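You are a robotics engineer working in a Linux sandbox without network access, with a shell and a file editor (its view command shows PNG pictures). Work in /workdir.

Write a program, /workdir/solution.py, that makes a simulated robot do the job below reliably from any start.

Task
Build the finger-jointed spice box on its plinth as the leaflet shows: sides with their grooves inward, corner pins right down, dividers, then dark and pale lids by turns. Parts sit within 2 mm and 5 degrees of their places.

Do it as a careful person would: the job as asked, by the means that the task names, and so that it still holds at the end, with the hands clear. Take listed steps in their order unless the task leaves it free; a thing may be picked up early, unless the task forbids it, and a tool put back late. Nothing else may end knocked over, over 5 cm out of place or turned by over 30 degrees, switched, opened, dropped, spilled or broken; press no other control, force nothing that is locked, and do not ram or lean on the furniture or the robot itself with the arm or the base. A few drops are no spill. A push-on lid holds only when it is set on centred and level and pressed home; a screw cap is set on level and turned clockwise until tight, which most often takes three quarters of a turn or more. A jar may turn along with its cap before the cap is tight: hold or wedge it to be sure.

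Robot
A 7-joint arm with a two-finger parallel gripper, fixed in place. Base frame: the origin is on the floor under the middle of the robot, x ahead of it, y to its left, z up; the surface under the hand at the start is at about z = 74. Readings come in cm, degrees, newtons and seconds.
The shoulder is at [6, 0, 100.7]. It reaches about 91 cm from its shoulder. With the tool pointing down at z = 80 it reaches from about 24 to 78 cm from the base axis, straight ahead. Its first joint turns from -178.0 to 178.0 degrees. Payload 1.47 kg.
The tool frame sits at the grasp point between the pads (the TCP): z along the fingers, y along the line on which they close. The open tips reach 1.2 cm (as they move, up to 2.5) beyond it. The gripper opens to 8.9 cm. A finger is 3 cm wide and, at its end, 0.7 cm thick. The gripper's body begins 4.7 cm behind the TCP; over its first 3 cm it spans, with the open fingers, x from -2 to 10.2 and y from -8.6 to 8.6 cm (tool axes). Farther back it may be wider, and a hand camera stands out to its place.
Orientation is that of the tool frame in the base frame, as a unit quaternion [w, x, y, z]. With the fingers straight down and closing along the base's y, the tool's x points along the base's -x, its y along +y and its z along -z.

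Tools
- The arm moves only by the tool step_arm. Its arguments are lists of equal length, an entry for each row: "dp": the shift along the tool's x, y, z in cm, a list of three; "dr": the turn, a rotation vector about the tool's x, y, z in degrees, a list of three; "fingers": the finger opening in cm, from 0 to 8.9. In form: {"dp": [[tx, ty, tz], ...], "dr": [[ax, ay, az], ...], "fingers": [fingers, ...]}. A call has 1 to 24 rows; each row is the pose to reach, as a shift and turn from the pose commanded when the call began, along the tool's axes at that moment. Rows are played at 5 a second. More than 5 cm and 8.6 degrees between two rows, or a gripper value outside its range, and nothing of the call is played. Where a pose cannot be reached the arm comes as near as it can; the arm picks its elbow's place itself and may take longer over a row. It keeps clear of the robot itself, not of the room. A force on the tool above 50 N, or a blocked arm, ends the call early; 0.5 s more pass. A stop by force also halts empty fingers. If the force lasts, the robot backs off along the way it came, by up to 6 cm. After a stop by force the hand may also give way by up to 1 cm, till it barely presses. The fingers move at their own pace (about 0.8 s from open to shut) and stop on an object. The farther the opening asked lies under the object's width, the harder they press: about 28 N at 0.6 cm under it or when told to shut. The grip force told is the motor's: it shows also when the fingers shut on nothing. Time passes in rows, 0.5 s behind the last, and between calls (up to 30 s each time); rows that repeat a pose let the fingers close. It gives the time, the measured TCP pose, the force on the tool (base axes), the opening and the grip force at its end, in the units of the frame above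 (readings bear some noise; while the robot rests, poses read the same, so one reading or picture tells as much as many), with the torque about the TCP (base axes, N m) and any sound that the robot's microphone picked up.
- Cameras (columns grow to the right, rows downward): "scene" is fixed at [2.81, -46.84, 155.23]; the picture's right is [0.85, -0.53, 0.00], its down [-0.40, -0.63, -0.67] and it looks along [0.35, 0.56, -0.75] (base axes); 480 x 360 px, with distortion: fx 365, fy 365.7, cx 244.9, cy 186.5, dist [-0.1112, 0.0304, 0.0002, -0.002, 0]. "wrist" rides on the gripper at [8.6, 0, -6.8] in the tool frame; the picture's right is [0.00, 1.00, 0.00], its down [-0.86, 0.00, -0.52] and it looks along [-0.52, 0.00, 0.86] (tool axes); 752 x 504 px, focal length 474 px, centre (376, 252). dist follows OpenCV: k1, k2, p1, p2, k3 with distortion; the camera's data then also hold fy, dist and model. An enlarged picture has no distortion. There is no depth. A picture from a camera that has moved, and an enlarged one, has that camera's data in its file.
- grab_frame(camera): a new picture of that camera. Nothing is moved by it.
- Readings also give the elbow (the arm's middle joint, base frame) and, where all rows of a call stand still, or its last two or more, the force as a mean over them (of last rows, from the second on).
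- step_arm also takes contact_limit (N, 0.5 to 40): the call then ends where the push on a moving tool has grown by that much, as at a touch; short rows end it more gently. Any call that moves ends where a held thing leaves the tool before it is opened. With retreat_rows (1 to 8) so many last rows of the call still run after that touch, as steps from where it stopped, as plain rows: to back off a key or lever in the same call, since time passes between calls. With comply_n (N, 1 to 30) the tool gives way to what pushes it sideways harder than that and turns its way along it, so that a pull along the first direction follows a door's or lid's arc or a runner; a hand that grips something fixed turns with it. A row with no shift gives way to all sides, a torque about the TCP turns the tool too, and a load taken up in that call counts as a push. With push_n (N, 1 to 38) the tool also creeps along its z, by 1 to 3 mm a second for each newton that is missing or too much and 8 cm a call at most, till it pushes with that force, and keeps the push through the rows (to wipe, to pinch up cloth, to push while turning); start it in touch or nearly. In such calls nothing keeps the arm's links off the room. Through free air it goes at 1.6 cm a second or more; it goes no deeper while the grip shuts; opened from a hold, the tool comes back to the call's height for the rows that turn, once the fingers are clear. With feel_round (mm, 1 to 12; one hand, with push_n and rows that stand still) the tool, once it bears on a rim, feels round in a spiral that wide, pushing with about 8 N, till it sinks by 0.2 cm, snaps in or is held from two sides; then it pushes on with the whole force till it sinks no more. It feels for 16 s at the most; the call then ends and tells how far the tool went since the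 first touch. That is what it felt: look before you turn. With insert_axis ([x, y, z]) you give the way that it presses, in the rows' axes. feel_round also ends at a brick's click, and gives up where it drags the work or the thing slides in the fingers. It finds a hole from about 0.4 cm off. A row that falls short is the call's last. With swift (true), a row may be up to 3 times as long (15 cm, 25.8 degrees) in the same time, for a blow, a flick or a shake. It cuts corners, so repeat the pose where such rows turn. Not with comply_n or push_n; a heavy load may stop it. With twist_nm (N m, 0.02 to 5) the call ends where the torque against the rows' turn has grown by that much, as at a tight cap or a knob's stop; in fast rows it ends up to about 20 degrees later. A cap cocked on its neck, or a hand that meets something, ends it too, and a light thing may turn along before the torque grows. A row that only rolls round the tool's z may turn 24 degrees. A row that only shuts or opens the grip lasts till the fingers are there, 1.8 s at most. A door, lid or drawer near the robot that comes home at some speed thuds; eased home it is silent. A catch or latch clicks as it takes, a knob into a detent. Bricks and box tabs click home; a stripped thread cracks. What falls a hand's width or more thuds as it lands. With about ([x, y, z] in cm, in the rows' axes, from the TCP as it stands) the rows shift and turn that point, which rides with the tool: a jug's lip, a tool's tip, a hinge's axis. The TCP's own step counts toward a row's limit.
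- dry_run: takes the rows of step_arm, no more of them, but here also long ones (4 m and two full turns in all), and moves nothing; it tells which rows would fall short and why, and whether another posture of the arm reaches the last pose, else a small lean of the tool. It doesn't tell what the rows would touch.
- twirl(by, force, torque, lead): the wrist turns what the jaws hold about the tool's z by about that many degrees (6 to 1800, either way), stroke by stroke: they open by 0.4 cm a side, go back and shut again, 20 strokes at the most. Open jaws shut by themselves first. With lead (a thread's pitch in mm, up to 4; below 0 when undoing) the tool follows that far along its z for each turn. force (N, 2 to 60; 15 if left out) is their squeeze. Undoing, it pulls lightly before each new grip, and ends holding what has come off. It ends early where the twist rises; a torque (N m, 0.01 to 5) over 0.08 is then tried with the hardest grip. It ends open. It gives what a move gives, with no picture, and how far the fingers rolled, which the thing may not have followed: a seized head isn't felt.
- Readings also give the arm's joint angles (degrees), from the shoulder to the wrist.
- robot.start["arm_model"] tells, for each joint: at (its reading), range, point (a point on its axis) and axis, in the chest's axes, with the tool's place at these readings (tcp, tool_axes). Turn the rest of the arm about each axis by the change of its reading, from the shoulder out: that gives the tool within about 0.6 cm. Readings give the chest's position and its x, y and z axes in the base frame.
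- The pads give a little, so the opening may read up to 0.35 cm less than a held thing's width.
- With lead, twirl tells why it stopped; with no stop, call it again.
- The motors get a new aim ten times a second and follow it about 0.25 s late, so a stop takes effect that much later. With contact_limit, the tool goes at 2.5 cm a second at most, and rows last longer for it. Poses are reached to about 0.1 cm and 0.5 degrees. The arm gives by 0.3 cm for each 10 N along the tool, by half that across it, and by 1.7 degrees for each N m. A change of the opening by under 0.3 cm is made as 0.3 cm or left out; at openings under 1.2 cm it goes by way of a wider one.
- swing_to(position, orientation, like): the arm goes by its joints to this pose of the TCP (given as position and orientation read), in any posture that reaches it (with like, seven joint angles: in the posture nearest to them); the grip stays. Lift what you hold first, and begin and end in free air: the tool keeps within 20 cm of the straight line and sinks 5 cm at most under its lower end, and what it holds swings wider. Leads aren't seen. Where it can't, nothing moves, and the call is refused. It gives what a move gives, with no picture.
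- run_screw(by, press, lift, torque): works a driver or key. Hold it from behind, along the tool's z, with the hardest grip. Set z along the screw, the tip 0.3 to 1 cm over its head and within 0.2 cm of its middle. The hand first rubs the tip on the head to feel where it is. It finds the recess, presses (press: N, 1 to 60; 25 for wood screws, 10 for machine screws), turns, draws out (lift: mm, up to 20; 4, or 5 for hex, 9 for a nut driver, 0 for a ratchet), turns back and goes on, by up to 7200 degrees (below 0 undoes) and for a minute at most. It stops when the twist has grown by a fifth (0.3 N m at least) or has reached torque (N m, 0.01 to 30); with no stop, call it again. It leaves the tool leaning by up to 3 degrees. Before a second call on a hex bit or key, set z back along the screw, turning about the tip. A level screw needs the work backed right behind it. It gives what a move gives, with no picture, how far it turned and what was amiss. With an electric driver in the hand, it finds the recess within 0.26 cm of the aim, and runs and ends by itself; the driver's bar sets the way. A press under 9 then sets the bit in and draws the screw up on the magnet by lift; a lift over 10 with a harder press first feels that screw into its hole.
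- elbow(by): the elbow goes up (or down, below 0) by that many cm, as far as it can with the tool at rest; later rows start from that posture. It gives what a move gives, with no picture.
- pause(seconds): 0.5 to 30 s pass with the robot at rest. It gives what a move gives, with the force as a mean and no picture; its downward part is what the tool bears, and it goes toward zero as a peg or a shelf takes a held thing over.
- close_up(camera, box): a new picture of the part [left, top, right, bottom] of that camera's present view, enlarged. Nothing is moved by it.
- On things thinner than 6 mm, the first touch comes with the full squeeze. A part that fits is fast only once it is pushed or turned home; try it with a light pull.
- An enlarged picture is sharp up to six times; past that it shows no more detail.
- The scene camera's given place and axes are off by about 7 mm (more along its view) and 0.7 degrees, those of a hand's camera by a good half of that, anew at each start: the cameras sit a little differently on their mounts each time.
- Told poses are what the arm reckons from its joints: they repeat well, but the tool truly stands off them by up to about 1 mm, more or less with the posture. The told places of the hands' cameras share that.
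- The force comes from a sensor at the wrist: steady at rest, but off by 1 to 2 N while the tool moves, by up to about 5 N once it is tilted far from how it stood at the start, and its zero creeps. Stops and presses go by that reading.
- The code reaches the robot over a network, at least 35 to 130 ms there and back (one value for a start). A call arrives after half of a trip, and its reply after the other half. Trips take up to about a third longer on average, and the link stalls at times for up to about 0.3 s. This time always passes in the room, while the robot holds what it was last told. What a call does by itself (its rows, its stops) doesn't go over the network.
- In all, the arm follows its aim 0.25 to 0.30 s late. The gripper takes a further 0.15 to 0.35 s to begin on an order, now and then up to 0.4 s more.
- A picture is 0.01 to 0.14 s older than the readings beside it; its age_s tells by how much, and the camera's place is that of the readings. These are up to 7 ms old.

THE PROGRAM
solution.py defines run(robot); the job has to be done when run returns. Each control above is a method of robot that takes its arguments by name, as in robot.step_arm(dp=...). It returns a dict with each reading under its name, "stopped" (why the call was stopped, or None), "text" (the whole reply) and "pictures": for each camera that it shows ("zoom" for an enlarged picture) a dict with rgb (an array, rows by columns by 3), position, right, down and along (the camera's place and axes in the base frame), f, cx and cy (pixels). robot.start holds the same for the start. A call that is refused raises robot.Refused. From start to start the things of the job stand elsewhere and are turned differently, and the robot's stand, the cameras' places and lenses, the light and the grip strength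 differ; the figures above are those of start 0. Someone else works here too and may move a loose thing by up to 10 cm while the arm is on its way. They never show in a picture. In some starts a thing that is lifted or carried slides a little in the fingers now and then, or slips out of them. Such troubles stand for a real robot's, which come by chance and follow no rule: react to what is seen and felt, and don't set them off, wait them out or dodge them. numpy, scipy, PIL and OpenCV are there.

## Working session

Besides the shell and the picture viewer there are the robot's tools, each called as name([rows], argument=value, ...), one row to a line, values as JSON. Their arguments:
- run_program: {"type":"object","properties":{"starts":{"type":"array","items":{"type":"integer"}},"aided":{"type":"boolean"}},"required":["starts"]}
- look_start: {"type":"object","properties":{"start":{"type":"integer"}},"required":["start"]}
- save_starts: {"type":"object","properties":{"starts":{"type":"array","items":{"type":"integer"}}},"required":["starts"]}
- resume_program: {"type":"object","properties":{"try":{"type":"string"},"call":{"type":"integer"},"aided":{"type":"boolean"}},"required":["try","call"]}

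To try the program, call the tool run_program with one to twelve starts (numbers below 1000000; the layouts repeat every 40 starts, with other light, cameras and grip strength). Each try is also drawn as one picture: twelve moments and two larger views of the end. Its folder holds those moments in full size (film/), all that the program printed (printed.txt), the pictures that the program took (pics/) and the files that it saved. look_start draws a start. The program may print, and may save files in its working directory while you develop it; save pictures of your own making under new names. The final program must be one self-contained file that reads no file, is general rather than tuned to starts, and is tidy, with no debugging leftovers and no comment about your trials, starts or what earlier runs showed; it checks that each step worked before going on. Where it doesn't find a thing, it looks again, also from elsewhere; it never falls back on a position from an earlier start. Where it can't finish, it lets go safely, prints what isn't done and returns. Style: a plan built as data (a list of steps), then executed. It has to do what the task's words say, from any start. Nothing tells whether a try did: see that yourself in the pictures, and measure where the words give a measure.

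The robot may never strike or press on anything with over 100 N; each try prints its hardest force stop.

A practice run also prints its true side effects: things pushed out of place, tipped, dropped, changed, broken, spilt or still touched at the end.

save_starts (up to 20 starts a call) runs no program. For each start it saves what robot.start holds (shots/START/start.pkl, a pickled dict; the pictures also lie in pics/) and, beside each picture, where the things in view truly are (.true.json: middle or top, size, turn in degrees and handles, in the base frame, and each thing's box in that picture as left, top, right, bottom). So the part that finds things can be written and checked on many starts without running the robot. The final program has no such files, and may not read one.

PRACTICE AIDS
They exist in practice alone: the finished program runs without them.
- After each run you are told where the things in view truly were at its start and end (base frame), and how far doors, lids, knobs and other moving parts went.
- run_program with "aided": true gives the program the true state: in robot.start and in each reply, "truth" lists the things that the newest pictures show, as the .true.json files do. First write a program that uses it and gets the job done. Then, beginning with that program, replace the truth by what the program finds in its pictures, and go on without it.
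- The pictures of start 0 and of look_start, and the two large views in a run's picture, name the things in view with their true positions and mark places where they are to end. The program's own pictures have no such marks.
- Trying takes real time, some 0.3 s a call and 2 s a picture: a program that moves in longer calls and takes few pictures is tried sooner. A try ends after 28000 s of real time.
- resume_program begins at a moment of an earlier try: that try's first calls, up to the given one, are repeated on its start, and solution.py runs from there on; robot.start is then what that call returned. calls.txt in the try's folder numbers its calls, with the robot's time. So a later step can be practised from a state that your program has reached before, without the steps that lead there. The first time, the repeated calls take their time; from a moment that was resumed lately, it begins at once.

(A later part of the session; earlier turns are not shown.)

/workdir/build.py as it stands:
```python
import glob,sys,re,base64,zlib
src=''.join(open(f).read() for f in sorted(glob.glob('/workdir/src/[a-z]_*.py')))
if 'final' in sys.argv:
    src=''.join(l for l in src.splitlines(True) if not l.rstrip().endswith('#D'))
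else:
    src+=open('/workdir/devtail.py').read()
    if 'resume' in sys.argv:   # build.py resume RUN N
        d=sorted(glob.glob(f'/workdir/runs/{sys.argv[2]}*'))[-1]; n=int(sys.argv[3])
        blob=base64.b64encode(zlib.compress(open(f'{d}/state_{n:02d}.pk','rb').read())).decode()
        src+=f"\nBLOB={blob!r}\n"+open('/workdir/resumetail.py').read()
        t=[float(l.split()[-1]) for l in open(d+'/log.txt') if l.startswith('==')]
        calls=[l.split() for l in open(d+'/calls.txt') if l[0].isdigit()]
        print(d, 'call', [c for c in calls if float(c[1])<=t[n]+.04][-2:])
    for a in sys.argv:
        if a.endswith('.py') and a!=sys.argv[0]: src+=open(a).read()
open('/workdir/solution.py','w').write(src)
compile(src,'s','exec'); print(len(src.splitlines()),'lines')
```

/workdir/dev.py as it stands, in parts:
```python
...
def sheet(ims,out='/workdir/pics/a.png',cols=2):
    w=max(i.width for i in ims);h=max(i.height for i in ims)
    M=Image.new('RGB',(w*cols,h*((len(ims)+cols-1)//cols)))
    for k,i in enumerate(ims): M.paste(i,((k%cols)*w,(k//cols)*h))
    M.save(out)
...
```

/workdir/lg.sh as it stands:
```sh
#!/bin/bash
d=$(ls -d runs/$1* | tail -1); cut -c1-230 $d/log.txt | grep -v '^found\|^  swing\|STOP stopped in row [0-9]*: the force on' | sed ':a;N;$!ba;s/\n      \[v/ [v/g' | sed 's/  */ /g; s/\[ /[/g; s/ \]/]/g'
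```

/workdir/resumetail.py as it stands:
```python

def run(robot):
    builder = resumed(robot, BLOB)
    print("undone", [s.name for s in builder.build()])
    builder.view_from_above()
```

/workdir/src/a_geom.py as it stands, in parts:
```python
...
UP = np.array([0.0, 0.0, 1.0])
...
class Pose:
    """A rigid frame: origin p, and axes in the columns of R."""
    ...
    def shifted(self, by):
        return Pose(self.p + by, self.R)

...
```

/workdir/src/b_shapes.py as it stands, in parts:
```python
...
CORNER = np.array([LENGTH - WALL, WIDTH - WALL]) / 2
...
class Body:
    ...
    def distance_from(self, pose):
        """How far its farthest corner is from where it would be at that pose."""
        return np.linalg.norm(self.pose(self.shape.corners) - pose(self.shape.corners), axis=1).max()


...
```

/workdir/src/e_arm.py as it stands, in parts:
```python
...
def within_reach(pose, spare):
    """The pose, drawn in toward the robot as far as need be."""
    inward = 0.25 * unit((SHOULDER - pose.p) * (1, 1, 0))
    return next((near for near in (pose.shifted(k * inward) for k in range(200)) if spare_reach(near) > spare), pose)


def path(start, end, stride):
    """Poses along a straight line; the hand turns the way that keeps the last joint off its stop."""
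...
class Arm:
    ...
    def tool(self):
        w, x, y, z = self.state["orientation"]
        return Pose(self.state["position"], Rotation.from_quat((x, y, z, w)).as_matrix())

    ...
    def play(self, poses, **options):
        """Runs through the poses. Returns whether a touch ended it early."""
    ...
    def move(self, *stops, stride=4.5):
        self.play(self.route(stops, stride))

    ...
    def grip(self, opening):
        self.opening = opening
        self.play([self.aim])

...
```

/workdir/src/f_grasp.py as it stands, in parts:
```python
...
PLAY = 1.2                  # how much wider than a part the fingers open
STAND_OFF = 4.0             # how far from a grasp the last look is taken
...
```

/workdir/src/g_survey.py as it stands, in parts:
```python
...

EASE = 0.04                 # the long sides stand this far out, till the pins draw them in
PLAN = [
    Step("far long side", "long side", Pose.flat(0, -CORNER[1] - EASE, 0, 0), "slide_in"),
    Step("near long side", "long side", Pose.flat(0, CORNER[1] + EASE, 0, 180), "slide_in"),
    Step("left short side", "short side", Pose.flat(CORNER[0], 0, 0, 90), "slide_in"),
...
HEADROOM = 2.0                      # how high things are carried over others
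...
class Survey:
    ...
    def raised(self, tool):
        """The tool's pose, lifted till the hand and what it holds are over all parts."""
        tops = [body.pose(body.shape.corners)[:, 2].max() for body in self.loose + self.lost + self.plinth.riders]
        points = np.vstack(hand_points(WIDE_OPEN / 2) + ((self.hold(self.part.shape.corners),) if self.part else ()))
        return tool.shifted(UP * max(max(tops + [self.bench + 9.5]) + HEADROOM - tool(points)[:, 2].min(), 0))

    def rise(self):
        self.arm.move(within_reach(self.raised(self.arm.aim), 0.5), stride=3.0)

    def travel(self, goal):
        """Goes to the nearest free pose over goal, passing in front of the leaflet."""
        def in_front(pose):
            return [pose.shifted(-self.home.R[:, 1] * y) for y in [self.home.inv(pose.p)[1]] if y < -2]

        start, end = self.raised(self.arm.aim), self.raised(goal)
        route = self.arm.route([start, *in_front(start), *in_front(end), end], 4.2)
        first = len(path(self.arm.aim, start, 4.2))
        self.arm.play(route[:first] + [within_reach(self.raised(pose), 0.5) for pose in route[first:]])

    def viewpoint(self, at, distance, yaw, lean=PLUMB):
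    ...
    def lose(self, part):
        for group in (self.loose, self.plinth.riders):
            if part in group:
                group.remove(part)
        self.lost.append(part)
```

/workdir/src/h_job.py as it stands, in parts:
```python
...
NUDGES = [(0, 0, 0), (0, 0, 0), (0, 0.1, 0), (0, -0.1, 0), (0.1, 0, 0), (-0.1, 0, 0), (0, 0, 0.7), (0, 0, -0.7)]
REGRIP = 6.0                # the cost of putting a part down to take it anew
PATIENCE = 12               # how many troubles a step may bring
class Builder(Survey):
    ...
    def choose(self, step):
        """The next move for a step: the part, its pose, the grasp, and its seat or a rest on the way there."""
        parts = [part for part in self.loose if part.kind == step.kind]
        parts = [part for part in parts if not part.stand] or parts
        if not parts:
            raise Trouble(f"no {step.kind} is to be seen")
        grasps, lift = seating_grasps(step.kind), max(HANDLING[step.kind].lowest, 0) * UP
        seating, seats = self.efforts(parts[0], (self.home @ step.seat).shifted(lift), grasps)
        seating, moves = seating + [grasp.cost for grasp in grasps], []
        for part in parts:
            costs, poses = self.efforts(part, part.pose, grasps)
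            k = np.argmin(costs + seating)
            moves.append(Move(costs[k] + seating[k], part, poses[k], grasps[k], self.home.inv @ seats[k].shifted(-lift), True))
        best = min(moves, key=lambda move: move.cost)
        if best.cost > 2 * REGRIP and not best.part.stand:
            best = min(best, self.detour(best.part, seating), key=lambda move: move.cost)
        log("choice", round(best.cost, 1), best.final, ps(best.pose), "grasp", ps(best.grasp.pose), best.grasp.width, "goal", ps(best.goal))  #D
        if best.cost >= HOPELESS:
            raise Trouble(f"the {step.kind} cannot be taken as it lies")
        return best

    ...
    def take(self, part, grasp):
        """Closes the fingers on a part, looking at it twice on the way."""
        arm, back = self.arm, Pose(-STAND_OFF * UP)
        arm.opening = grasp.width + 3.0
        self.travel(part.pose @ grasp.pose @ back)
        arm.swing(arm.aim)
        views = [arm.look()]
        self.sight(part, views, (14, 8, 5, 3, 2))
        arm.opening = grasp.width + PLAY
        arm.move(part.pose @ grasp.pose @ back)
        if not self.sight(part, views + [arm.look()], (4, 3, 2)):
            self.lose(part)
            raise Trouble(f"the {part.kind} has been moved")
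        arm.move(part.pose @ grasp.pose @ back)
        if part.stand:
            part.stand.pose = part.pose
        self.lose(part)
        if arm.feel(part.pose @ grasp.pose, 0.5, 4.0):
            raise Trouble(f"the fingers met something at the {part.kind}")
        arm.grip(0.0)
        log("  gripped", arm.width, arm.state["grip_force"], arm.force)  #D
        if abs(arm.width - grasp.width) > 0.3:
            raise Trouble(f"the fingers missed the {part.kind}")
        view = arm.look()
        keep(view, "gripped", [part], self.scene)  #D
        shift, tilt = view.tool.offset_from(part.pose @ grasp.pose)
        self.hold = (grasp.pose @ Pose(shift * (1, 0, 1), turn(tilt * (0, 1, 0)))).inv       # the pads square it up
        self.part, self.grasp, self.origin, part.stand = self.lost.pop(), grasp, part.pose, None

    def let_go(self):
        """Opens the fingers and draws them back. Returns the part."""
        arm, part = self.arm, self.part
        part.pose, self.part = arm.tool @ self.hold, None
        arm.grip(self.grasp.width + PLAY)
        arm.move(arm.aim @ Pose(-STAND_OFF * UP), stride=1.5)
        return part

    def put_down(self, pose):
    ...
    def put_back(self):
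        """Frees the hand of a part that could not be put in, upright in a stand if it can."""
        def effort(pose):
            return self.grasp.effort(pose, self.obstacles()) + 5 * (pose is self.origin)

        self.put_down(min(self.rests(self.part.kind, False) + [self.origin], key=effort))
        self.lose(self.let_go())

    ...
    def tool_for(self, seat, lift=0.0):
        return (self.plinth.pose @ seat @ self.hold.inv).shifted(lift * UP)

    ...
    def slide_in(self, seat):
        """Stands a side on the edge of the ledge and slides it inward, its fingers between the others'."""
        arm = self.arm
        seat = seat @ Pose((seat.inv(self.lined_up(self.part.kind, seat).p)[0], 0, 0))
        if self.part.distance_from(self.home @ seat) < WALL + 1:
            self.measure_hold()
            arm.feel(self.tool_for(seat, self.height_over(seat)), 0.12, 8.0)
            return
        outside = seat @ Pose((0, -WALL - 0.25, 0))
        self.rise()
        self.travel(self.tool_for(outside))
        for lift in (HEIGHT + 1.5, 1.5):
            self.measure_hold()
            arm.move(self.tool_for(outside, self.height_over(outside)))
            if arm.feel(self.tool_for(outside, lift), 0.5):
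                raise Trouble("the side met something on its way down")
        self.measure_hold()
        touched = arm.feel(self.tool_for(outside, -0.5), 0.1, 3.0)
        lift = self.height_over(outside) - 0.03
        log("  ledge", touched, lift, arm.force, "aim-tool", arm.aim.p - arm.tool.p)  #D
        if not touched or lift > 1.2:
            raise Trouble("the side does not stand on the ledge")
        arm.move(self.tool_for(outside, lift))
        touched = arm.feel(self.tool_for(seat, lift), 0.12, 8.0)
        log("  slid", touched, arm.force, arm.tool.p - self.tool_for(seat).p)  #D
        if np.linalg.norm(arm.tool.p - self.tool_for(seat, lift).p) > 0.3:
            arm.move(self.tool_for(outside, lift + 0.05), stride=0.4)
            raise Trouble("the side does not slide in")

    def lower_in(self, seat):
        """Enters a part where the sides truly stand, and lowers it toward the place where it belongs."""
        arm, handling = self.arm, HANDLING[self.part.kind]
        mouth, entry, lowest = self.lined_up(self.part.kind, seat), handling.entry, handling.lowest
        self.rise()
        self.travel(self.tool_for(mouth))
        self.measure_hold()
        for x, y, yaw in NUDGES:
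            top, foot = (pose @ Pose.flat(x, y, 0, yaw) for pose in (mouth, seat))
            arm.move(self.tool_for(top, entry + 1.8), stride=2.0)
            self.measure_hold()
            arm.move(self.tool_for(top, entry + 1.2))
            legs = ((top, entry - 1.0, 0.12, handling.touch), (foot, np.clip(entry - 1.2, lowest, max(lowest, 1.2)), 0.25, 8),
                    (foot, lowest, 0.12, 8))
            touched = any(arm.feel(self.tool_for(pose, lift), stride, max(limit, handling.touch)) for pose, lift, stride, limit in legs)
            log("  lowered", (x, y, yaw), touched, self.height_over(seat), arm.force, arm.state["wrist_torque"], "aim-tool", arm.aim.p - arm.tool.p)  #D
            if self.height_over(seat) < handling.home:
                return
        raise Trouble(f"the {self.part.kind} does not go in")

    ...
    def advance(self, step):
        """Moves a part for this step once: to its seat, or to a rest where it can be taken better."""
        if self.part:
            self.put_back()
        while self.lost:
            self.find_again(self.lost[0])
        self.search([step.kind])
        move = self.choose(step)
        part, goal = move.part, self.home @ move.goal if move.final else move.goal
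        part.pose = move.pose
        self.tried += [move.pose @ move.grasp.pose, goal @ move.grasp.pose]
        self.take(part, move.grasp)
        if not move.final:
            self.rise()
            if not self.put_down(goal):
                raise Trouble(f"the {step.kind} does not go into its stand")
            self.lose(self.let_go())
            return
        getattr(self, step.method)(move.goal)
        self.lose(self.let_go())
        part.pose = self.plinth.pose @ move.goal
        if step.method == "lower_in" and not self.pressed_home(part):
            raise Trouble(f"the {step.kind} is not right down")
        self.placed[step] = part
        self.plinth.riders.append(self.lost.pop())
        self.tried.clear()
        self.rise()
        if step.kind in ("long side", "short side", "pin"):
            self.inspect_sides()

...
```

```bash
cd /workdir && cat > ed.py <<'E'
def sub(f,a,b):
    f='/workdir/src/'+[x for x in __import__('os').listdir('/workdir/src') if x.startswith(f+'_')][0] if len(f)==1 else f
    s=open(f).read(); assert s.count(a)==1,(f,a,s.count(a)); open(f,'w').write(s.replace(a,b))
E
python3 - <<'E'
from ed import sub
sub('g','EASE = 0.04                 # the long sides stand this far out, till the pins draw them in\n','')
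sub('g','-CORNER[1] - EASE','-CORNER[1]'); sub('g','CORNER[1] + EASE','CORNER[1]')
sub('h','REGRIP = 6.0 ','EASE = 0.04                 # the sides stand this far out, till the pins draw them in\nREGRIP = 6.0 ')
sub('h','.p)[0], 0, 0))','.p)[0], -EASE, 0))')
sub('g','''        return tool.shifted(UP * max(max(tops + [self.bench + 9.5]) + HEADROOM - tool(points)[:, 2].min(), 0))

    def rise(self):
        self.arm.move(within_reach(self.raised(self.arm.aim), 0.5), stride=3.0)
''','''        lift = max(tops + [self.bench + 9.5]) + HEADROOM - tool(points)[:, 2].min()
        return within_reach(tool.shifted(UP * max(lift, 0)), 0.5)

    def rise(self):
        pose = self.raised(self.arm.aim)
        if pose.p[2] > self.arm.aim.p[2] + 0.1:
            self.arm.move(pose, stride=3.0)
''')
sub('g','''        start, end = self.raised(self.arm.aim), self.raised(goal)
        route = self.arm.route([start, *in_front(start), *in_front(end), end], 4.2)
        first = len(path(self.arm.aim, start, 4.2))
        self.arm.play(route[:first] + [within_reach(self.raised(pose), 0.5) for pose in route[first:]])
''','''        self.rise()
        end = self.raised(goal)
        self.arm.play([self.raised(pose) for pose in self.arm.route([*in_front(self.arm.aim), *in_front(end), end], 4.2)])
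''')
sub('h','''        self.rise()
        self.travel(self.tool_for(outside))''','''        self.travel(self.tool_for(outside))''')
sub('h','''        self.rise()
        self.travel(self.tool_for(mouth))''','''        self.travel(self.tool_for(mouth))''')
sub('h','''            self.rise()
            if not self.put_down''','''            if not self.put_down''')
sub('h','''        """Opens the fingers and draws them back. Returns the part."""''','''        """Opens the fingers and draws them back. The part counts as lost till it has been checked."""''')
sub('h','''        arm.grip(self.grasp.width + PLAY)
        arm.move(arm.aim @ Pose(-STAND_OFF * UP), stride=1.5)
        return part
''','''        self.lose(part)
        arm.grip(self.grasp.width + PLAY)
        arm.move(arm.aim @ Pose(-STAND_OFF * UP), stride=1.5)
''')
s=open('src/h_job.py').read().replace('self.lose(self.let_go())','self.let_go()'); open('src/h_job.py','w').write(s)
sub('h','''        parts = [part for part in parts if not part.stand] or parts
''','''        strays = sorted((part for part in parts if not part.stand), key=lambda part: part.distance_from(self.home @ step.seat))
        parts = strays[:1] or parts
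''')
sub('h','''        self.rise()
        if step.kind in''','''        if step.kind in''')
E
python3 build.py
```

```text
1577 lines
```

run_program(starts=[4,5,6,7])

```text
start 4: the program ran to its end; ended at 1397 s after 715 calls; force stops 0; side effects: none; picture: runs/016_start4/film.png
truly, at the start (base frame, cm): long finger-jointed side middle [42.5, 51.7, 77.4], turned 100.0 degrees; short finger-jointed side middle [31.3, 49.8, 77.4], turned 100.0 degrees; long finger-jointed side middle [48.2, 52.7, 77.4], turned 100.0 degrees; short finger-jointed side middle [36.9, 50.7, 77.4], turned 100.0 degrees; long divider middle [53.6, 53.6, 76.7], turned -80.0 degrees; cross divider middle [31.9, -2.2, 77.1], turned -96.0 degrees; cross divider middle [36.6, -2.7, 77.1], turned -96.0 degrees; cross divider middle [41.4, -3.2, 77.1], turned -96.0 degrees; brass corner pin middle [30.7, -19.7, 78.8], turned -84.0 degrees; brass corner pin middle [35.5, -19.2, 78.8], turned -84.0 degrees; walnut bay lid middle [66.8, 1.7, 75.6], turned -125.0 degrees; pine bay lid middle [52.4, -9.0, 75.6], turned -82.0 degrees; walnut bay lid middle [46.5, -21.7, 75.6], turned 153.0 degrees; pine bay lid middle [65.7, -18.0, 75.6], turned 112.0 degrees; walnut plinth middle [46.8, 20.3, 75.8], turned -90.0 degrees; small slotted board middle [36.6, -2.7, 74.9], turned -96.0 degrees
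truly, at the end (base frame, cm): long finger-jointed side middle [52.9, 20.3, 79.3], turned 89.0 degrees; short finger-jointed side middle [46.8, 8.7, 79.3], turned 1.0 degrees; long finger-jointed side middle [40.6, 20.1, 79.3], turned -92.0 degrees; short finger-jointed side middle [47.2, 31.8, 79.3], turned -180.0 degrees; long divider middle [53.6, 53.6, 76.7], turned -80.0 degrees; cross divider middle [31.9, -2.2, 77.1], turned -96.0 degrees; cross divider middle [36.6, -2.7, 77.1], turned -96.0 degrees; cross divider middle [41.4, -3.2, 77.1], turned -96.0 degrees; brass corner pin middle [30.7, -19.7, 78.8], turned -84.0 degrees; brass corner pin middle [28.0, 34.1, 74.4], turned -47.0 degrees; brass corner pin middle [36.0, -24.0, 78.8], turned -84.0 degrees; walnut bay lid middle [66.8, 1.7, 75.6], turned -125.0 degrees; pine bay lid middle [52.4, -9.0, 75.6], turned -82.0 degrees; walnut bay lid middle [46.5, -21.7, 75.6], turned 153.0 degrees; pine bay lid middle [65.7, -18.0, 75.6], turned 112.0 degrees; walnut plinth middle [46.8, 20.3, 75.8], turned -90.0 degrees
right short side: stopped in row 4: the held thing left the tool; the commanded pose is now the measured one
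corner pin 1: the pin is not right down
corner pin 1: the pin is not right down
corner pin 1: the pin is not right down
corner pin 1: the pin is not right down
corner pin 1: the pin is not right down
corner pin 1: the pin is not right down
corner pin 1: the pin is not right down
corner pin 1: the pin is not right down
corner pin 1: the pin cannot be taken as it lies
corner pin 1: the pin cannot be taken as it lies
corner pin 1: the pin cannot be taken as it lies
corner pin 1: the pin cannot be taken as it lies
not done: corner pin 1, corner pin 2, corner pin 3, corner pin 4, long divider, cross divider 1, cross divider 2, cross divider 3, dark lid on bay 1, pale lid on bay 2, dark lid on bay 3, pale lid on bay 4

start 5: the program ran to its end; ended at 549 s after 308 calls; force stops 0; side effects: none; picture: runs/016_start5/film.png
truly, at the start (base frame, cm): long finger-jointed side middle [3.8, 70.8, 77.4], turned 128.0 degrees; short finger-jointed side middle [-5.2, 63.8, 77.4], turned 128.0 degrees; long finger-jointed side middle [8.3, 74.3, 77.4], turned 128.0 degrees; short finger-jointed side middle [-0.7, 67.3, 77.4], turned 128.0 degrees; long divider middle [12.7, 77.6, 76.7], turned -52.0 degrees; cross divider middle [38.0, 22.3, 77.1], turned -35.0 degrees; cross divider middle [40.8, 26.2, 77.1], turned -35.0 degrees; cross divider middle [43.5, 30.2, 77.1], turned -35.0 degrees; brass corner pin middle [42.5, 11.5, 78.8], turned -44.0 degrees; brass corner pin middle [46.0, 8.2, 78.8], turned -44.0 degrees; walnut bay lid middle [55.6, 48.6, 75.6], turned -62.0 degrees; pine bay lid middle [50.3, 37.6, 75.6], turned 124.0 degrees; walnut bay lid middle [64.3, 30.4, 75.6], turned -40.0 degrees; pine bay lid middle [73.5, 45.0, 75.6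], turned 157.0 degrees; walnut plinth middle [29.4, 50.9, 75.8], turned -45.0 degrees; small slotted board middle [40.8, 26.2, 74.9], turned -35.0 degrees
truly, at the end (base frame, cm): long finger-jointed side middle [33.9, 55.5, 79.3], turned 135.0 degrees; short finger-jointed side middle [21.6, 59.4, 79.3], turned -135.0 degrees; long finger-jointed side middle [25.1, 46.6, 79.3], turned -46.0 degrees; short finger-jointed side middle [37.5, 42.8, 79.3], turned 45.0 degrees; long divider middle [12.7, 77.6, 76.7], turned -52.0 degrees; cross divider middle [38.0, 22.3, 77.1], turned -35.0 degrees; cross divider middle [40.8, 26.2, 77.1], turned -35.0 degrees; cross divider middle [43.5, 30.2, 77.1], turned -35.0 degrees; brass corner pin middle [13.2, 51.1, 75.4], turned -92.0 degrees; walnut bay lid middle [55.6, 48.6, 75.6], turned -62.0 degrees; pine bay lid middle [50.3, 37.6, 75.6], turned 124.0 degrees; pine bay lid middle [73.5, 45.0, 75.6], turned 157.0 degrees; walnut plinth middle [29.4, 51.0, 75.8], turned -45.0 degrees; small slotted board middle [40.8, 26.2, 74.9], turned -35.0 degrees; leaflet middle [39.2, 75.8, 87.3], turned -38.0 degrees; slotted board middle [3.6, 70.6, 74.9], turned -52.0 degrees
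corner pin 1: the pin is not right down
corner pin 1: the pin is not right down
corner pin 1: the pin is not right down
corner pin 1: the pin cannot be taken as it lies
corner pin 1: the pin cannot be taken as it lies
corner pin 1: the pin cannot be taken as it lies
corner pin 1: the pin cannot be taken as it lies
corner pin 1: the pin cannot be taken as it lies
corner pin 1: the pin cannot be taken as it lies
corner pin 1: the pin cannot be taken as it lies
corner pin 1: the pin cannot be taken as it lies
corner pin 1: the pin cannot be taken as it lies
not done: corner pin 1, corner pin 2, corner pin 3, corner pin 4, long divider, cross divider 1, cross divider 2, cross divider 3, dark lid on bay 1, pale lid on bay 2, dark lid on bay 3, pale lid on bay 4

start 6: the program ran to its end; ended at 43 s after 25 calls; force stops 0; side effects: none; picture: runs/016_start6/film.png
truly, at the start (base frame, cm): long finger-jointed side middle [40.9, 44.1, 77.4], turned 92.0 degrees; short finger-jointed side middle [29.5, 43.7, 77.4], turned 92.0 degrees; long finger-jointed side middle [46.6, 44.3, 77.4], turned 92.0 degrees; short finger-jointed side middle [35.2, 43.9, 77.4], turned 92.0 degrees; long divider middle [52.1, 44.5, 76.7], turned -88.0 degrees; cross divider middle [27.0, -13.6, 77.1], turned -90.0 degrees; cross divider middle [31.8, -13.6, 77.1], turned -90.0 degrees; cross divider middle [36.6, -13.6, 77.1], turned -90.0 degrees; brass corner pin middle [25.8, -25.6, 78.8], turned -90.0 degrees; brass corner pin middle [30.6, -25.7, 78.8], turned -90.0 degrees; brass corner pin middle [25.8, -30.4, 78.8], turned -90.0 degrees; brass corner pin middle [30.6, -30.5, 78.8], turned -90.0 degrees; walnut bay lid middle [57.6, -18.2, 75.6],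 turned -124.0 degrees; pine bay lid middle [46.2, -15.8, 75.6], turned -82.0 degrees; walnut bay lid middle [40.7, -29.1, 75.6], turned 132.0 degrees; pine bay lid middle [63.1, -32.2, 75.6], turned -137.0 degrees
truly, at the end (base frame, cm): long finger-jointed side middle [40.9, 44.1, 77.4], turned 92.0 degrees; short finger-jointed side middle [29.5, 43.7, 77.4], turned 92.0 degrees; long finger-jointed side middle [46.6, 44.3, 77.4], turned 92.0 degrees; short finger-jointed side middle [35.2, 43.9, 77.4], turned 92.0 degrees; long divider middle [52.1, 44.5, 76.7], turned -88.0 degrees; cross divider middle [27.0, -13.6, 77.1], turned -90.0 degrees; cross divider middle [31.8, -13.6, 77.1], turned -90.0 degrees; cross divider middle [36.6, -13.6, 77.1], turned -90.0 degrees; brass corner pin middle [25.8, -25.6, 78.8], turned -90.0 degrees; brass corner pin middle [30.6, -25.7, 78.8], turned -90.0 degrees; brass corner pin middle [25.8, -30.4, 78.8], turned -90.0 degrees; brass corner pin middle [30.6, -30.5, 78.8], turned -90.0 degrees; walnut bay lid middle [57.6, -18.2, 75.6], turned -124.0 degrees; pine bay lid middle [46.2, -15.8, 75.6], turned -82.0 degrees; walnut bay lid middle [40.7, -29.1, 75.6], turned 132.0 degrees; pine bay lid middle [63.1, -32.2, 75.6], turned -137.0 degrees
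the plinth is nowhere to be seen
not done: far long side, near long side, left short side, right short side, corner pin 1, corner pin 2, corner pin 3, corner pin 4, long divider, cross divider 1, cross divider 2, cross divider 3, dark lid on bay 1, pale lid on bay 2, dark lid on bay 3, pale lid on bay 4

start 7: the program crashed; ended at 171 s after 99 calls; force stops 0; side effects: none; picture: runs/016_start7/film.png
truly, at the start (base frame, cm): long finger-jointed side middle [45.6, 38.4, 77.4], turned 90.0 degrees; short finger-jointed side middle [34.2, 38.3, 77.4], turned 90.0 degrees; long finger-jointed side middle [51.3, 38.4, 77.4], turned 90.0 degrees; short finger-jointed side middle [39.9, 38.3, 77.4], turned 90.0 degrees; long divider middle [56.8, 38.5, 76.7], turned -90.0 degrees; cross divider middle [33.5, -17.7, 77.1], turned -92.0 degrees; cross divider middle [38.3, -17.9, 77.1], turned -92.0 degrees; cross divider middle [43.0, -18.0, 77.1], turned -92.0 degrees; brass corner pin middle [30.7, -32.4, 78.8], turned -95.0 degrees; brass corner pin middle [35.5, -32.8, 78.8], turned -95.0 degrees; brass corner pin middle [30.3, -37.1, 78.8], turned -95.0 degrees; brass corner pin middle [35.1, -37.5, 78.8], turned -95.0 degrees; walnut bay lid middle [69.3, -23.3, 75.6], turned 4.0 degrees; pine bay lid middle [57.1, -16.8, 75.6], turned -71.0 degrees; walnut bay lid middle [47.1, -35.4, 75.6], turned -101.0 degrees; pine bay lid middle [57.5, -31.8, 75.6], turned 76.0 degrees
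truly, at the end (base frame, cm): long finger-jointed side middle [52.8, 5.2, 79.3], turned 90.0 degrees; short finger-jointed side middle [34.2, 38.3, 77.4], turned 90.0 degrees; long finger-jointed side middle [40.8, 5.4, 79.3], turned -90.0 degrees; short finger-jointed side middle [39.9, 38.3, 77.4], turned 90.0 degrees; long divider middle [56.8, 38.5, 76.7], turned -90.0 degrees; cross divider middle [33.5, -17.7, 77.1], turned -92.0 degrees; cross divider middle [38.3, -17.9, 77.1], turned -92.0 degrees; cross divider middle [43.0, -18.0, 77.1], turned -92.0 degrees; brass corner pin middle [30.7, -32.4, 78.8], turned -95.0 degrees; brass corner pin middle [35.5, -32.8, 78.8], turned -95.0 degrees; brass corner pin middle [30.3, -37.1, 78.8], turned -95.0 degrees; brass corner pin middle [35.1, -37.5, 78.8], turned -95.0 degrees; walnut bay lid middle [69.3, -23.3, 75.6], turned 4.0 degrees; pine bay lid middle [57.1, -16.8, 75.6], turned -71.0 degrees; walnut bay lid middle [47.1, -35.4, 75.6], turned -101.0 degrees; pine bay lid middle [57.5, -31.8, 75.6], turned 76.0 degrees
Traceback (most recent call last):
  File "solution.py", line 1533, in run
    undone = builder.build()
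  File "solution.py", line 1519, in build
    self.advance(steps[0])
    ~~~~~~~~~~~~^^^^^^^^^^
  File "solution.py", line 1476, in advance
    move = self.choose(step)
  File "solution.py", line 1269, in choose
    costs, poses = self.efforts(part, part.pose, grasps)
                   ~~~~~~~~~~~~^^^^^^^^^^^^^^^^^^^^^^^^^
  File "solution.py", line 1245, in efforts
    table = np.array([[grasp.effort(twin, obstacles) + 4 * sum(map((twin @ grasp.pose).is_near, self.tried))
                       ~~~~~~~~~~~~^^^^^^^^^^^^^^^^^
  File "solution.py", line 893, in effort
    tilt, roll = math.degrees(math.acos(min(-tool.R[2, 2], 1))), abs(math.degrees(math.asin(tool.R[2, 1] * 0.999)))
                              ~~~~~~~~~^^^^^^^^^^^^^^^^^^^^^^^
ValueError: math domain error
```

```bash
cd /workdir && ./lg.sh 016_start5 | head -120
```

```text
calibrated [29.36 50.84 75.98] [-0. 0. 135.1] [-0.19 0.18 1.13] [-0.2 -0. 0.1] dict_values([np.float64(0.9817636792928979)]) [v001] [v002] [v003]
== far long side 69.0
 (state 0)
choice 1.8 True [3.86 70.69 74.09] [0. 0. 127.9] grasp [-0.25 0. 6.37] [179.3 -0. 15.7] 1.4 goal [0. -5.9 0.] [0. 0. 0.]
 sight 0.98 [0.02 0. 0.01] [0.06 0.08 -0.07] [v004]
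 sight 0.96 [0.01 0.01 0.02] [0.09 -0.04 -0.01] [v005]
 gripped 1.41 25.6 [0. 0.1 -0.2] [v006]
 firm, slid 0.771 0.746 -0.266
 hold 0.97 [0.02 -0.05 0.02] [0. -0. 0.04] box 1.0 [-0.04 -0.01 0.04] [0. 0. -0.08] [v007]
 firm, slid 0.973 0.792 -0.119
 hold 0.97 [0. 0. -0.] [-0. 0. 0.02] box 1.0 [-0.02 -0. 0.04] [0. 0. -0.11] [v008]
 firm, slid 0.973 0.792 -0.124
 hold 0.97 [0.01 -0. 0.] [-0. -0.04 0.] box 1.0 [-0. -0.02 0.06] [0. 0. -0.04] [v009]
 ledge True -0.016 [0. -0.2 0.5] aim-tool [-0.02 -0.04 -0.05]
 slid False [0.1 0. -0.6] [0.02 0.04 0.01] [v010]
 long side 0.97 [-0.01 -0.02] 0.014
== near long side 117.2
 (state 1)
choice 3.7 True [8.38 74.21 74.11] [0. 0. 127.9] grasp [-0.53 0. 6.51] [177.3 -0. 31.3] 1.4 goal [-0. 5.9 0.] [0. -0. 180.]
 sight 0.98 [0.03 0.04 -0.] [0.01 0.02 -0.05] [v011]
 sight 0.98 [-0. -0.01 -0.] [0.03 0.03 -0.03] [v012]
 gripped 1.41 26.0 [0.1 0. 0.] [v013]
 firm, slid 0.597 0.698 -0.278
 hold 0.63 [0. -0.05 -0.04] [0. 0.03 0.04] box 0.95 [-0.06 -0.01 0.06] [-0. 0. 0.07] [v014]
 firm, slid 0.66 0.653 -0.209
 hold 0.66 [-0.01 -0.01 -0.03] [-0. 0.02 0.01] box 0.89 [-0.05 -0. 0.04] [-0. 0. 0.02] [v015]
 firm, slid 0.805 0.524 -0.998
 hold 0.83 [0.04 0.01 0.06] [-0. -0.14 0.01] box 1.0 [-0.04 0.01 -0.] [0. -0. -0.01] [v016]
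 ledge True 0.045 [-0.4 -0.2 0.5] aim-tool [-0.03 -0.01 -0.04]
 slid False [0.3 -0.6 0.1] [-0.03 0.02 0.07] [v017]
 long side 0.97 [-0.03 -0.04] 0.035
 long side 0.94 [0. 0.06] 0.148
== left short side 165.7
 (state 2)
choice 6.7 True [-5.1 63.72 74.16] [-0. 0. 127.8] grasp [0. 0. 6.15] [180. -0. 0.] 1.4 goal [11.45 -0. 0.] [0. -0. 90.]
 sight 0.94 [0.05 0.05 0.] [0.1 0.1 -0.01] [v018]
 sight 0.94 [-0.02 0.01 -0.] [0.14 -0.06 -0.03] [v019]
 gripped 1.41 26.1 [0.2 0. -0.2] [v020]
 lined up [0.09 -0. 0.] [-0.03 0.03 0.]
 firm, slid 0.873 0.895 -0.157
 hold 0.87 [0.01 -0.03 -0.02] [-0.02 0.27 -0.14] box 0.12 [0.05 -0. 0.05] [-0. 0. -0.03] [v021]
 firm, slid 0.899 0.795 -0.156
 hold 0.9 [-0. 0. 0.] [-0.01 0.05 -0.05] box 0.18 [0.08 0.01 0.04] [-0. 0. -0.01] [v022]
 firm, slid 0.959 0.946 -0.112
 hold 0.96 [0. -0. 0.] [-0.01 -0. -0.02] box 1.0 [0.07 -0.03 -0.07] [-0. 0. 0.02] [v023]
 ledge True 0.115 [0.1 -0.1 0.3] aim-tool [-0.02 -0.05 -0.03]
 slid False [-0.2 0. -0.5] [-0.02 0.01 0.15] [v024]
 long side 0.98 [-0.03 -0.04] 0.064
 long side 0.97 [0. 0.06] 0.182
 short side 0.98 [0.09 0.07] 0.436
== right short side 214.7
 (state 3)
choice 1.2 True [-0.62 67.2 74.16] [-0. -0. 127.9] grasp [0. 0. 6.15] [180. -0. 0.] 1.4 goal [-11.45 0. 0.] [-0. -0. -90.]
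 sight 0.96 [0.01 0.02 -0.02] [0.14 0.12 -0.09] [v025]
 sight 0.94 [0.01 0.01 -0.01] [0.12 0.01 -0.04] [v026]
 gripped 1.41 25.6 [0.3 -0.1 -0.3] [v027]
 lined up [0.05 -0.03 0.] [-0.03 0. 0.]
 firm, slid 0.917 0.609 -0.207
 hold 0.87 [0.01 -0.08 0.03] [0.01 0.06 0.05] box 0.72 [-0.03 0.03 0.05] [0. -0. -0.08] [v028]
 firm, slid 0.874 0.706 -0.148
 hold 0.88 [-0. -0. 0.01] [0.01 0.1 0.05] box 0.52 [-0.01 0.04 0.05] [0. -0. -0.09] [v029]
 firm, slid 0.842 0.742 -0.147
 hold 0.84 [0. 0. 0.01] [0.01 0.02 0.01] box 0.97 [-0.01 0.06 -0.01] [-0. -0. -0.06] [v030]
 ledge True 0.088 [-0.2 -0.2 0.3] aim-tool [-0.01 -0.01 -0.03]
 slid False [0.2 -0.1 0.2] [0.06 0.04 0.11] [v031]
 long side 0.98 [-0.02 -0.03] 0.04
 long side 1.0 [0.02 0.09] 0.174
 short side 1.0 [0.1 0.09] 0.448
 short side 0.98 [0. 0.] -0.112
== corner pin 1 257.8
 (state 4)
choice 0.1 True [45.84 14.89 74.38] [-0. 0. -150.] grasp [0. 0. 9.75] [0. 180. 0.] 1.1 goal [11.45 5.9 -0.9] [-0. 0. 120.]
 sight 0.96 [0.04 0.01 -0.01] [0.06 -0.05 -0.01] [v032]
 sight 0.94 [0.03 0.01 -0.02] [0.07 -0.12 -0.01] [v033]
 gripped 1.08 25.8 [-0.1 -0.2 -0.1] [v034]
 lined up [0.09 -0.08 0.] [0.09 -0.08 0.]
 hold 0.84 [-0. 0.02 0.] [-0. -0. 0.] box 1.0 [-0.02 -0.04 0.03] [0. 0. -0.06] [v035]
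 hold 0.77 [-0. 0. 0.] [-0. 0. 0.] box 1.0 [-0.03 -0.02 0.02] [0. 0. -0.07] [v036]
 lowered (0, 0, 0) True 0.068 [-0.1 -0.6 0.4] [0.03, -0.01, 0.0] aim-tool [-0.07 -0.08 -0.02]
 pressed False -0.5 0.091 [0.8 -2.6 9.3]
TROUBLE the pin is not right down
== corner pin 1 306.6
 (state 5)
 examine pin [17.12 54.86 73.78] [v037]
 identify [np.float64(0.92), np.float64(0.9), np.float64(0.9), np.float64(0.88)]
choice 0.3 True [17.37 54.83 75.13] [1.8 -1.6 -83.1] grasp [0. 0. 9.75] [0. 180. 0.] 1.1 goal [11.45 5.9 -0.9] [-0. 0. 150.]
 sight 0.88 [-0.02 0.02 -0.] [-0.04 -0.03 -0.] [v038]
 sight 0.94 [0.01 -0.01 -0.01] [-0.11 -0.06 -0.02] [v039]
 gripped 1.12 25.9 [-0.9 -0.4 0.4] [v040]
 lined up [0.04 -0.11 0.] [0.04 -0.12 0.]
 hold 0.61 [0. 0. -0.] [-0. -0. -0.] box 0.92 [-0.05 -0.06 0.04] [0. -0. -0.22] [v041]
 hold 0.62 [0. 0.01 -0.] [-0. -0. -0.] box 1.0 [-0.06 -0.07 0.04] [0. -0. 0.08] [v042]
 lowered (0, 0, 0) True 6.834 [0. -0.3 0.6] [0.0, -0.01, -0.01] aim-tool [0.03 -0.32 -0.03]
 hold 0.51 [-0. -0.01 0.] [-0. -0. 0.] box 1.0 [-0.06 -0.09 0.03] [0. 0. 0.04] [v043]
 lowered (0, 0, 0) True 0.681 [0. -1.4 0.7] [-0.02, 0.04, 0.0] aim-tool [0.03 -0.37 -0.02]
 pressed True 0.594 0.606 [0. 0. 0.3]
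TROUBLE the pin is not right down
== corner pin 1 390.8
 (state 6)
 examine pin [17.12 55.06 73.78] [v044]
 identify [np.float64(0.91), np.float64(0.9), np.float64(0.88), np.float64(0.87)]
choice 0.4 True [17.57 54.82 75.13] [3.6 -2.9 -134.1] grasp [0. 0. 9.75] [0. 180. 0.] 1.1 goal [11.45 5.9 -0.9] [0. -0. 90.]
 sight 0.91 [0.01 0. -0.] [-0.04 -0.01 -0.] [v045]
 sight 0.93 [0.01 -0.01 -0.] [-0.08 -0.04 -0.01] [v046]
 gripped 1.12 25.8 [-0.6 0. -0.3] [v047]
 lined up [0.12 -0.02 0.] [0.12 -0.02 0.]
 hold 0.49 [-0. -0.01 0.] [-0. 0. -0.] box 0.6 [-0.13 -0.05 0.03] [0. -0. -0.02] [v048]
 hold 0.57 [-0. -0.01 0.] [-0. 0. -0.] box 0.63 [-0.14 -0.05 0.04] [0. -0. -0.01] [v049]
 lowered (0, 0, 0) True 0.018 [-2.2 -1.8 1.] [0.04, 0.05, 0.01] aim-tool [0.15 0.01 -0.04]
 pressed False -0.5 -0.507 [-0.2 -0.2 -0.1]
TROUBLE the pin is not right down
== corner pin 1 468.4
 (state 7)
 examine pin [15.62 53.26 73.78] [v050]
 identify [np.float64(0.56), np.float64(0.54), np.float64(0.54), np.float64(0.51)]
choice 100.3 True [15.57 54.4 78.35] [128.8 -103.2 24.9] grasp [0. 0. 9.75] [0. 180. 0.] 1.1 goal [11.45 5.9 -0.9] [0. -0. 180.]
TROUBLE the pin cannot be taken as it lies
== corner pin 1 505.0
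 (state 8)
choice 100.3 True [15.57 54.4 78.35] [128.8 -103.2 24.9] grasp [0. 0. 9.75] [0. 180. 0.] 1.1 goal [11.45 5.9 -0.9] [0. -0. 180.]
```

```bash
cd /workdir && cat runs/016_start6/log.txt; ls runs/016_start6/pics | head -20; python3 - <<'E'
from dev import *
fs=sorted(glob.glob('runs/016_start6/pics/*wrist.png'))
sheet([Image.open(f).resize((564,378)) for f in fs[1:7]],cols=3)
E
```

```text
  swing [33.3, -34.3, 1.2, 135.0, 1.3, 48.4, -1.1] None [ 0.02 -0.01 -0.01]
  swing [0.3, -34.2, -0.3, 135.1, 0.2, 48.1, -0.4] None [ 0.03  0.01 -0.04]
  swing [68.4, -34.2, 1.3, 135.1, 0.9, 48.2, -0.8] None [ 0.05 -0.   -0.04]
  swing [-34.1, -34.1, -0.8, 134.9, -0.5, 48.5, 0.3] None [-0.02 -0.01 -0.04]
  swing [102.6, -34.3, 2.0, 135.1, 1.8, 48.1, -1.2] None [-0.08  0.01 -0.  ]
  swing [-70.7, -34.3, 0.4, 135.1, 0.7, 48.2, -0.7] None [-0.01 -0.   -0.  ]
000_scene.json
000_scene.png
000_wrist.json
000_wrist.png
001_wrist.json
001_wrist.png
006_wrist.json
006_wrist.png
011_wrist.json
011_wrist.png
016_wrist.json
016_wrist.png
021_wrist.json
021_wrist.png
026_wrist.json
026_wrist.png
031_wrist.json
031_wrist.png
```

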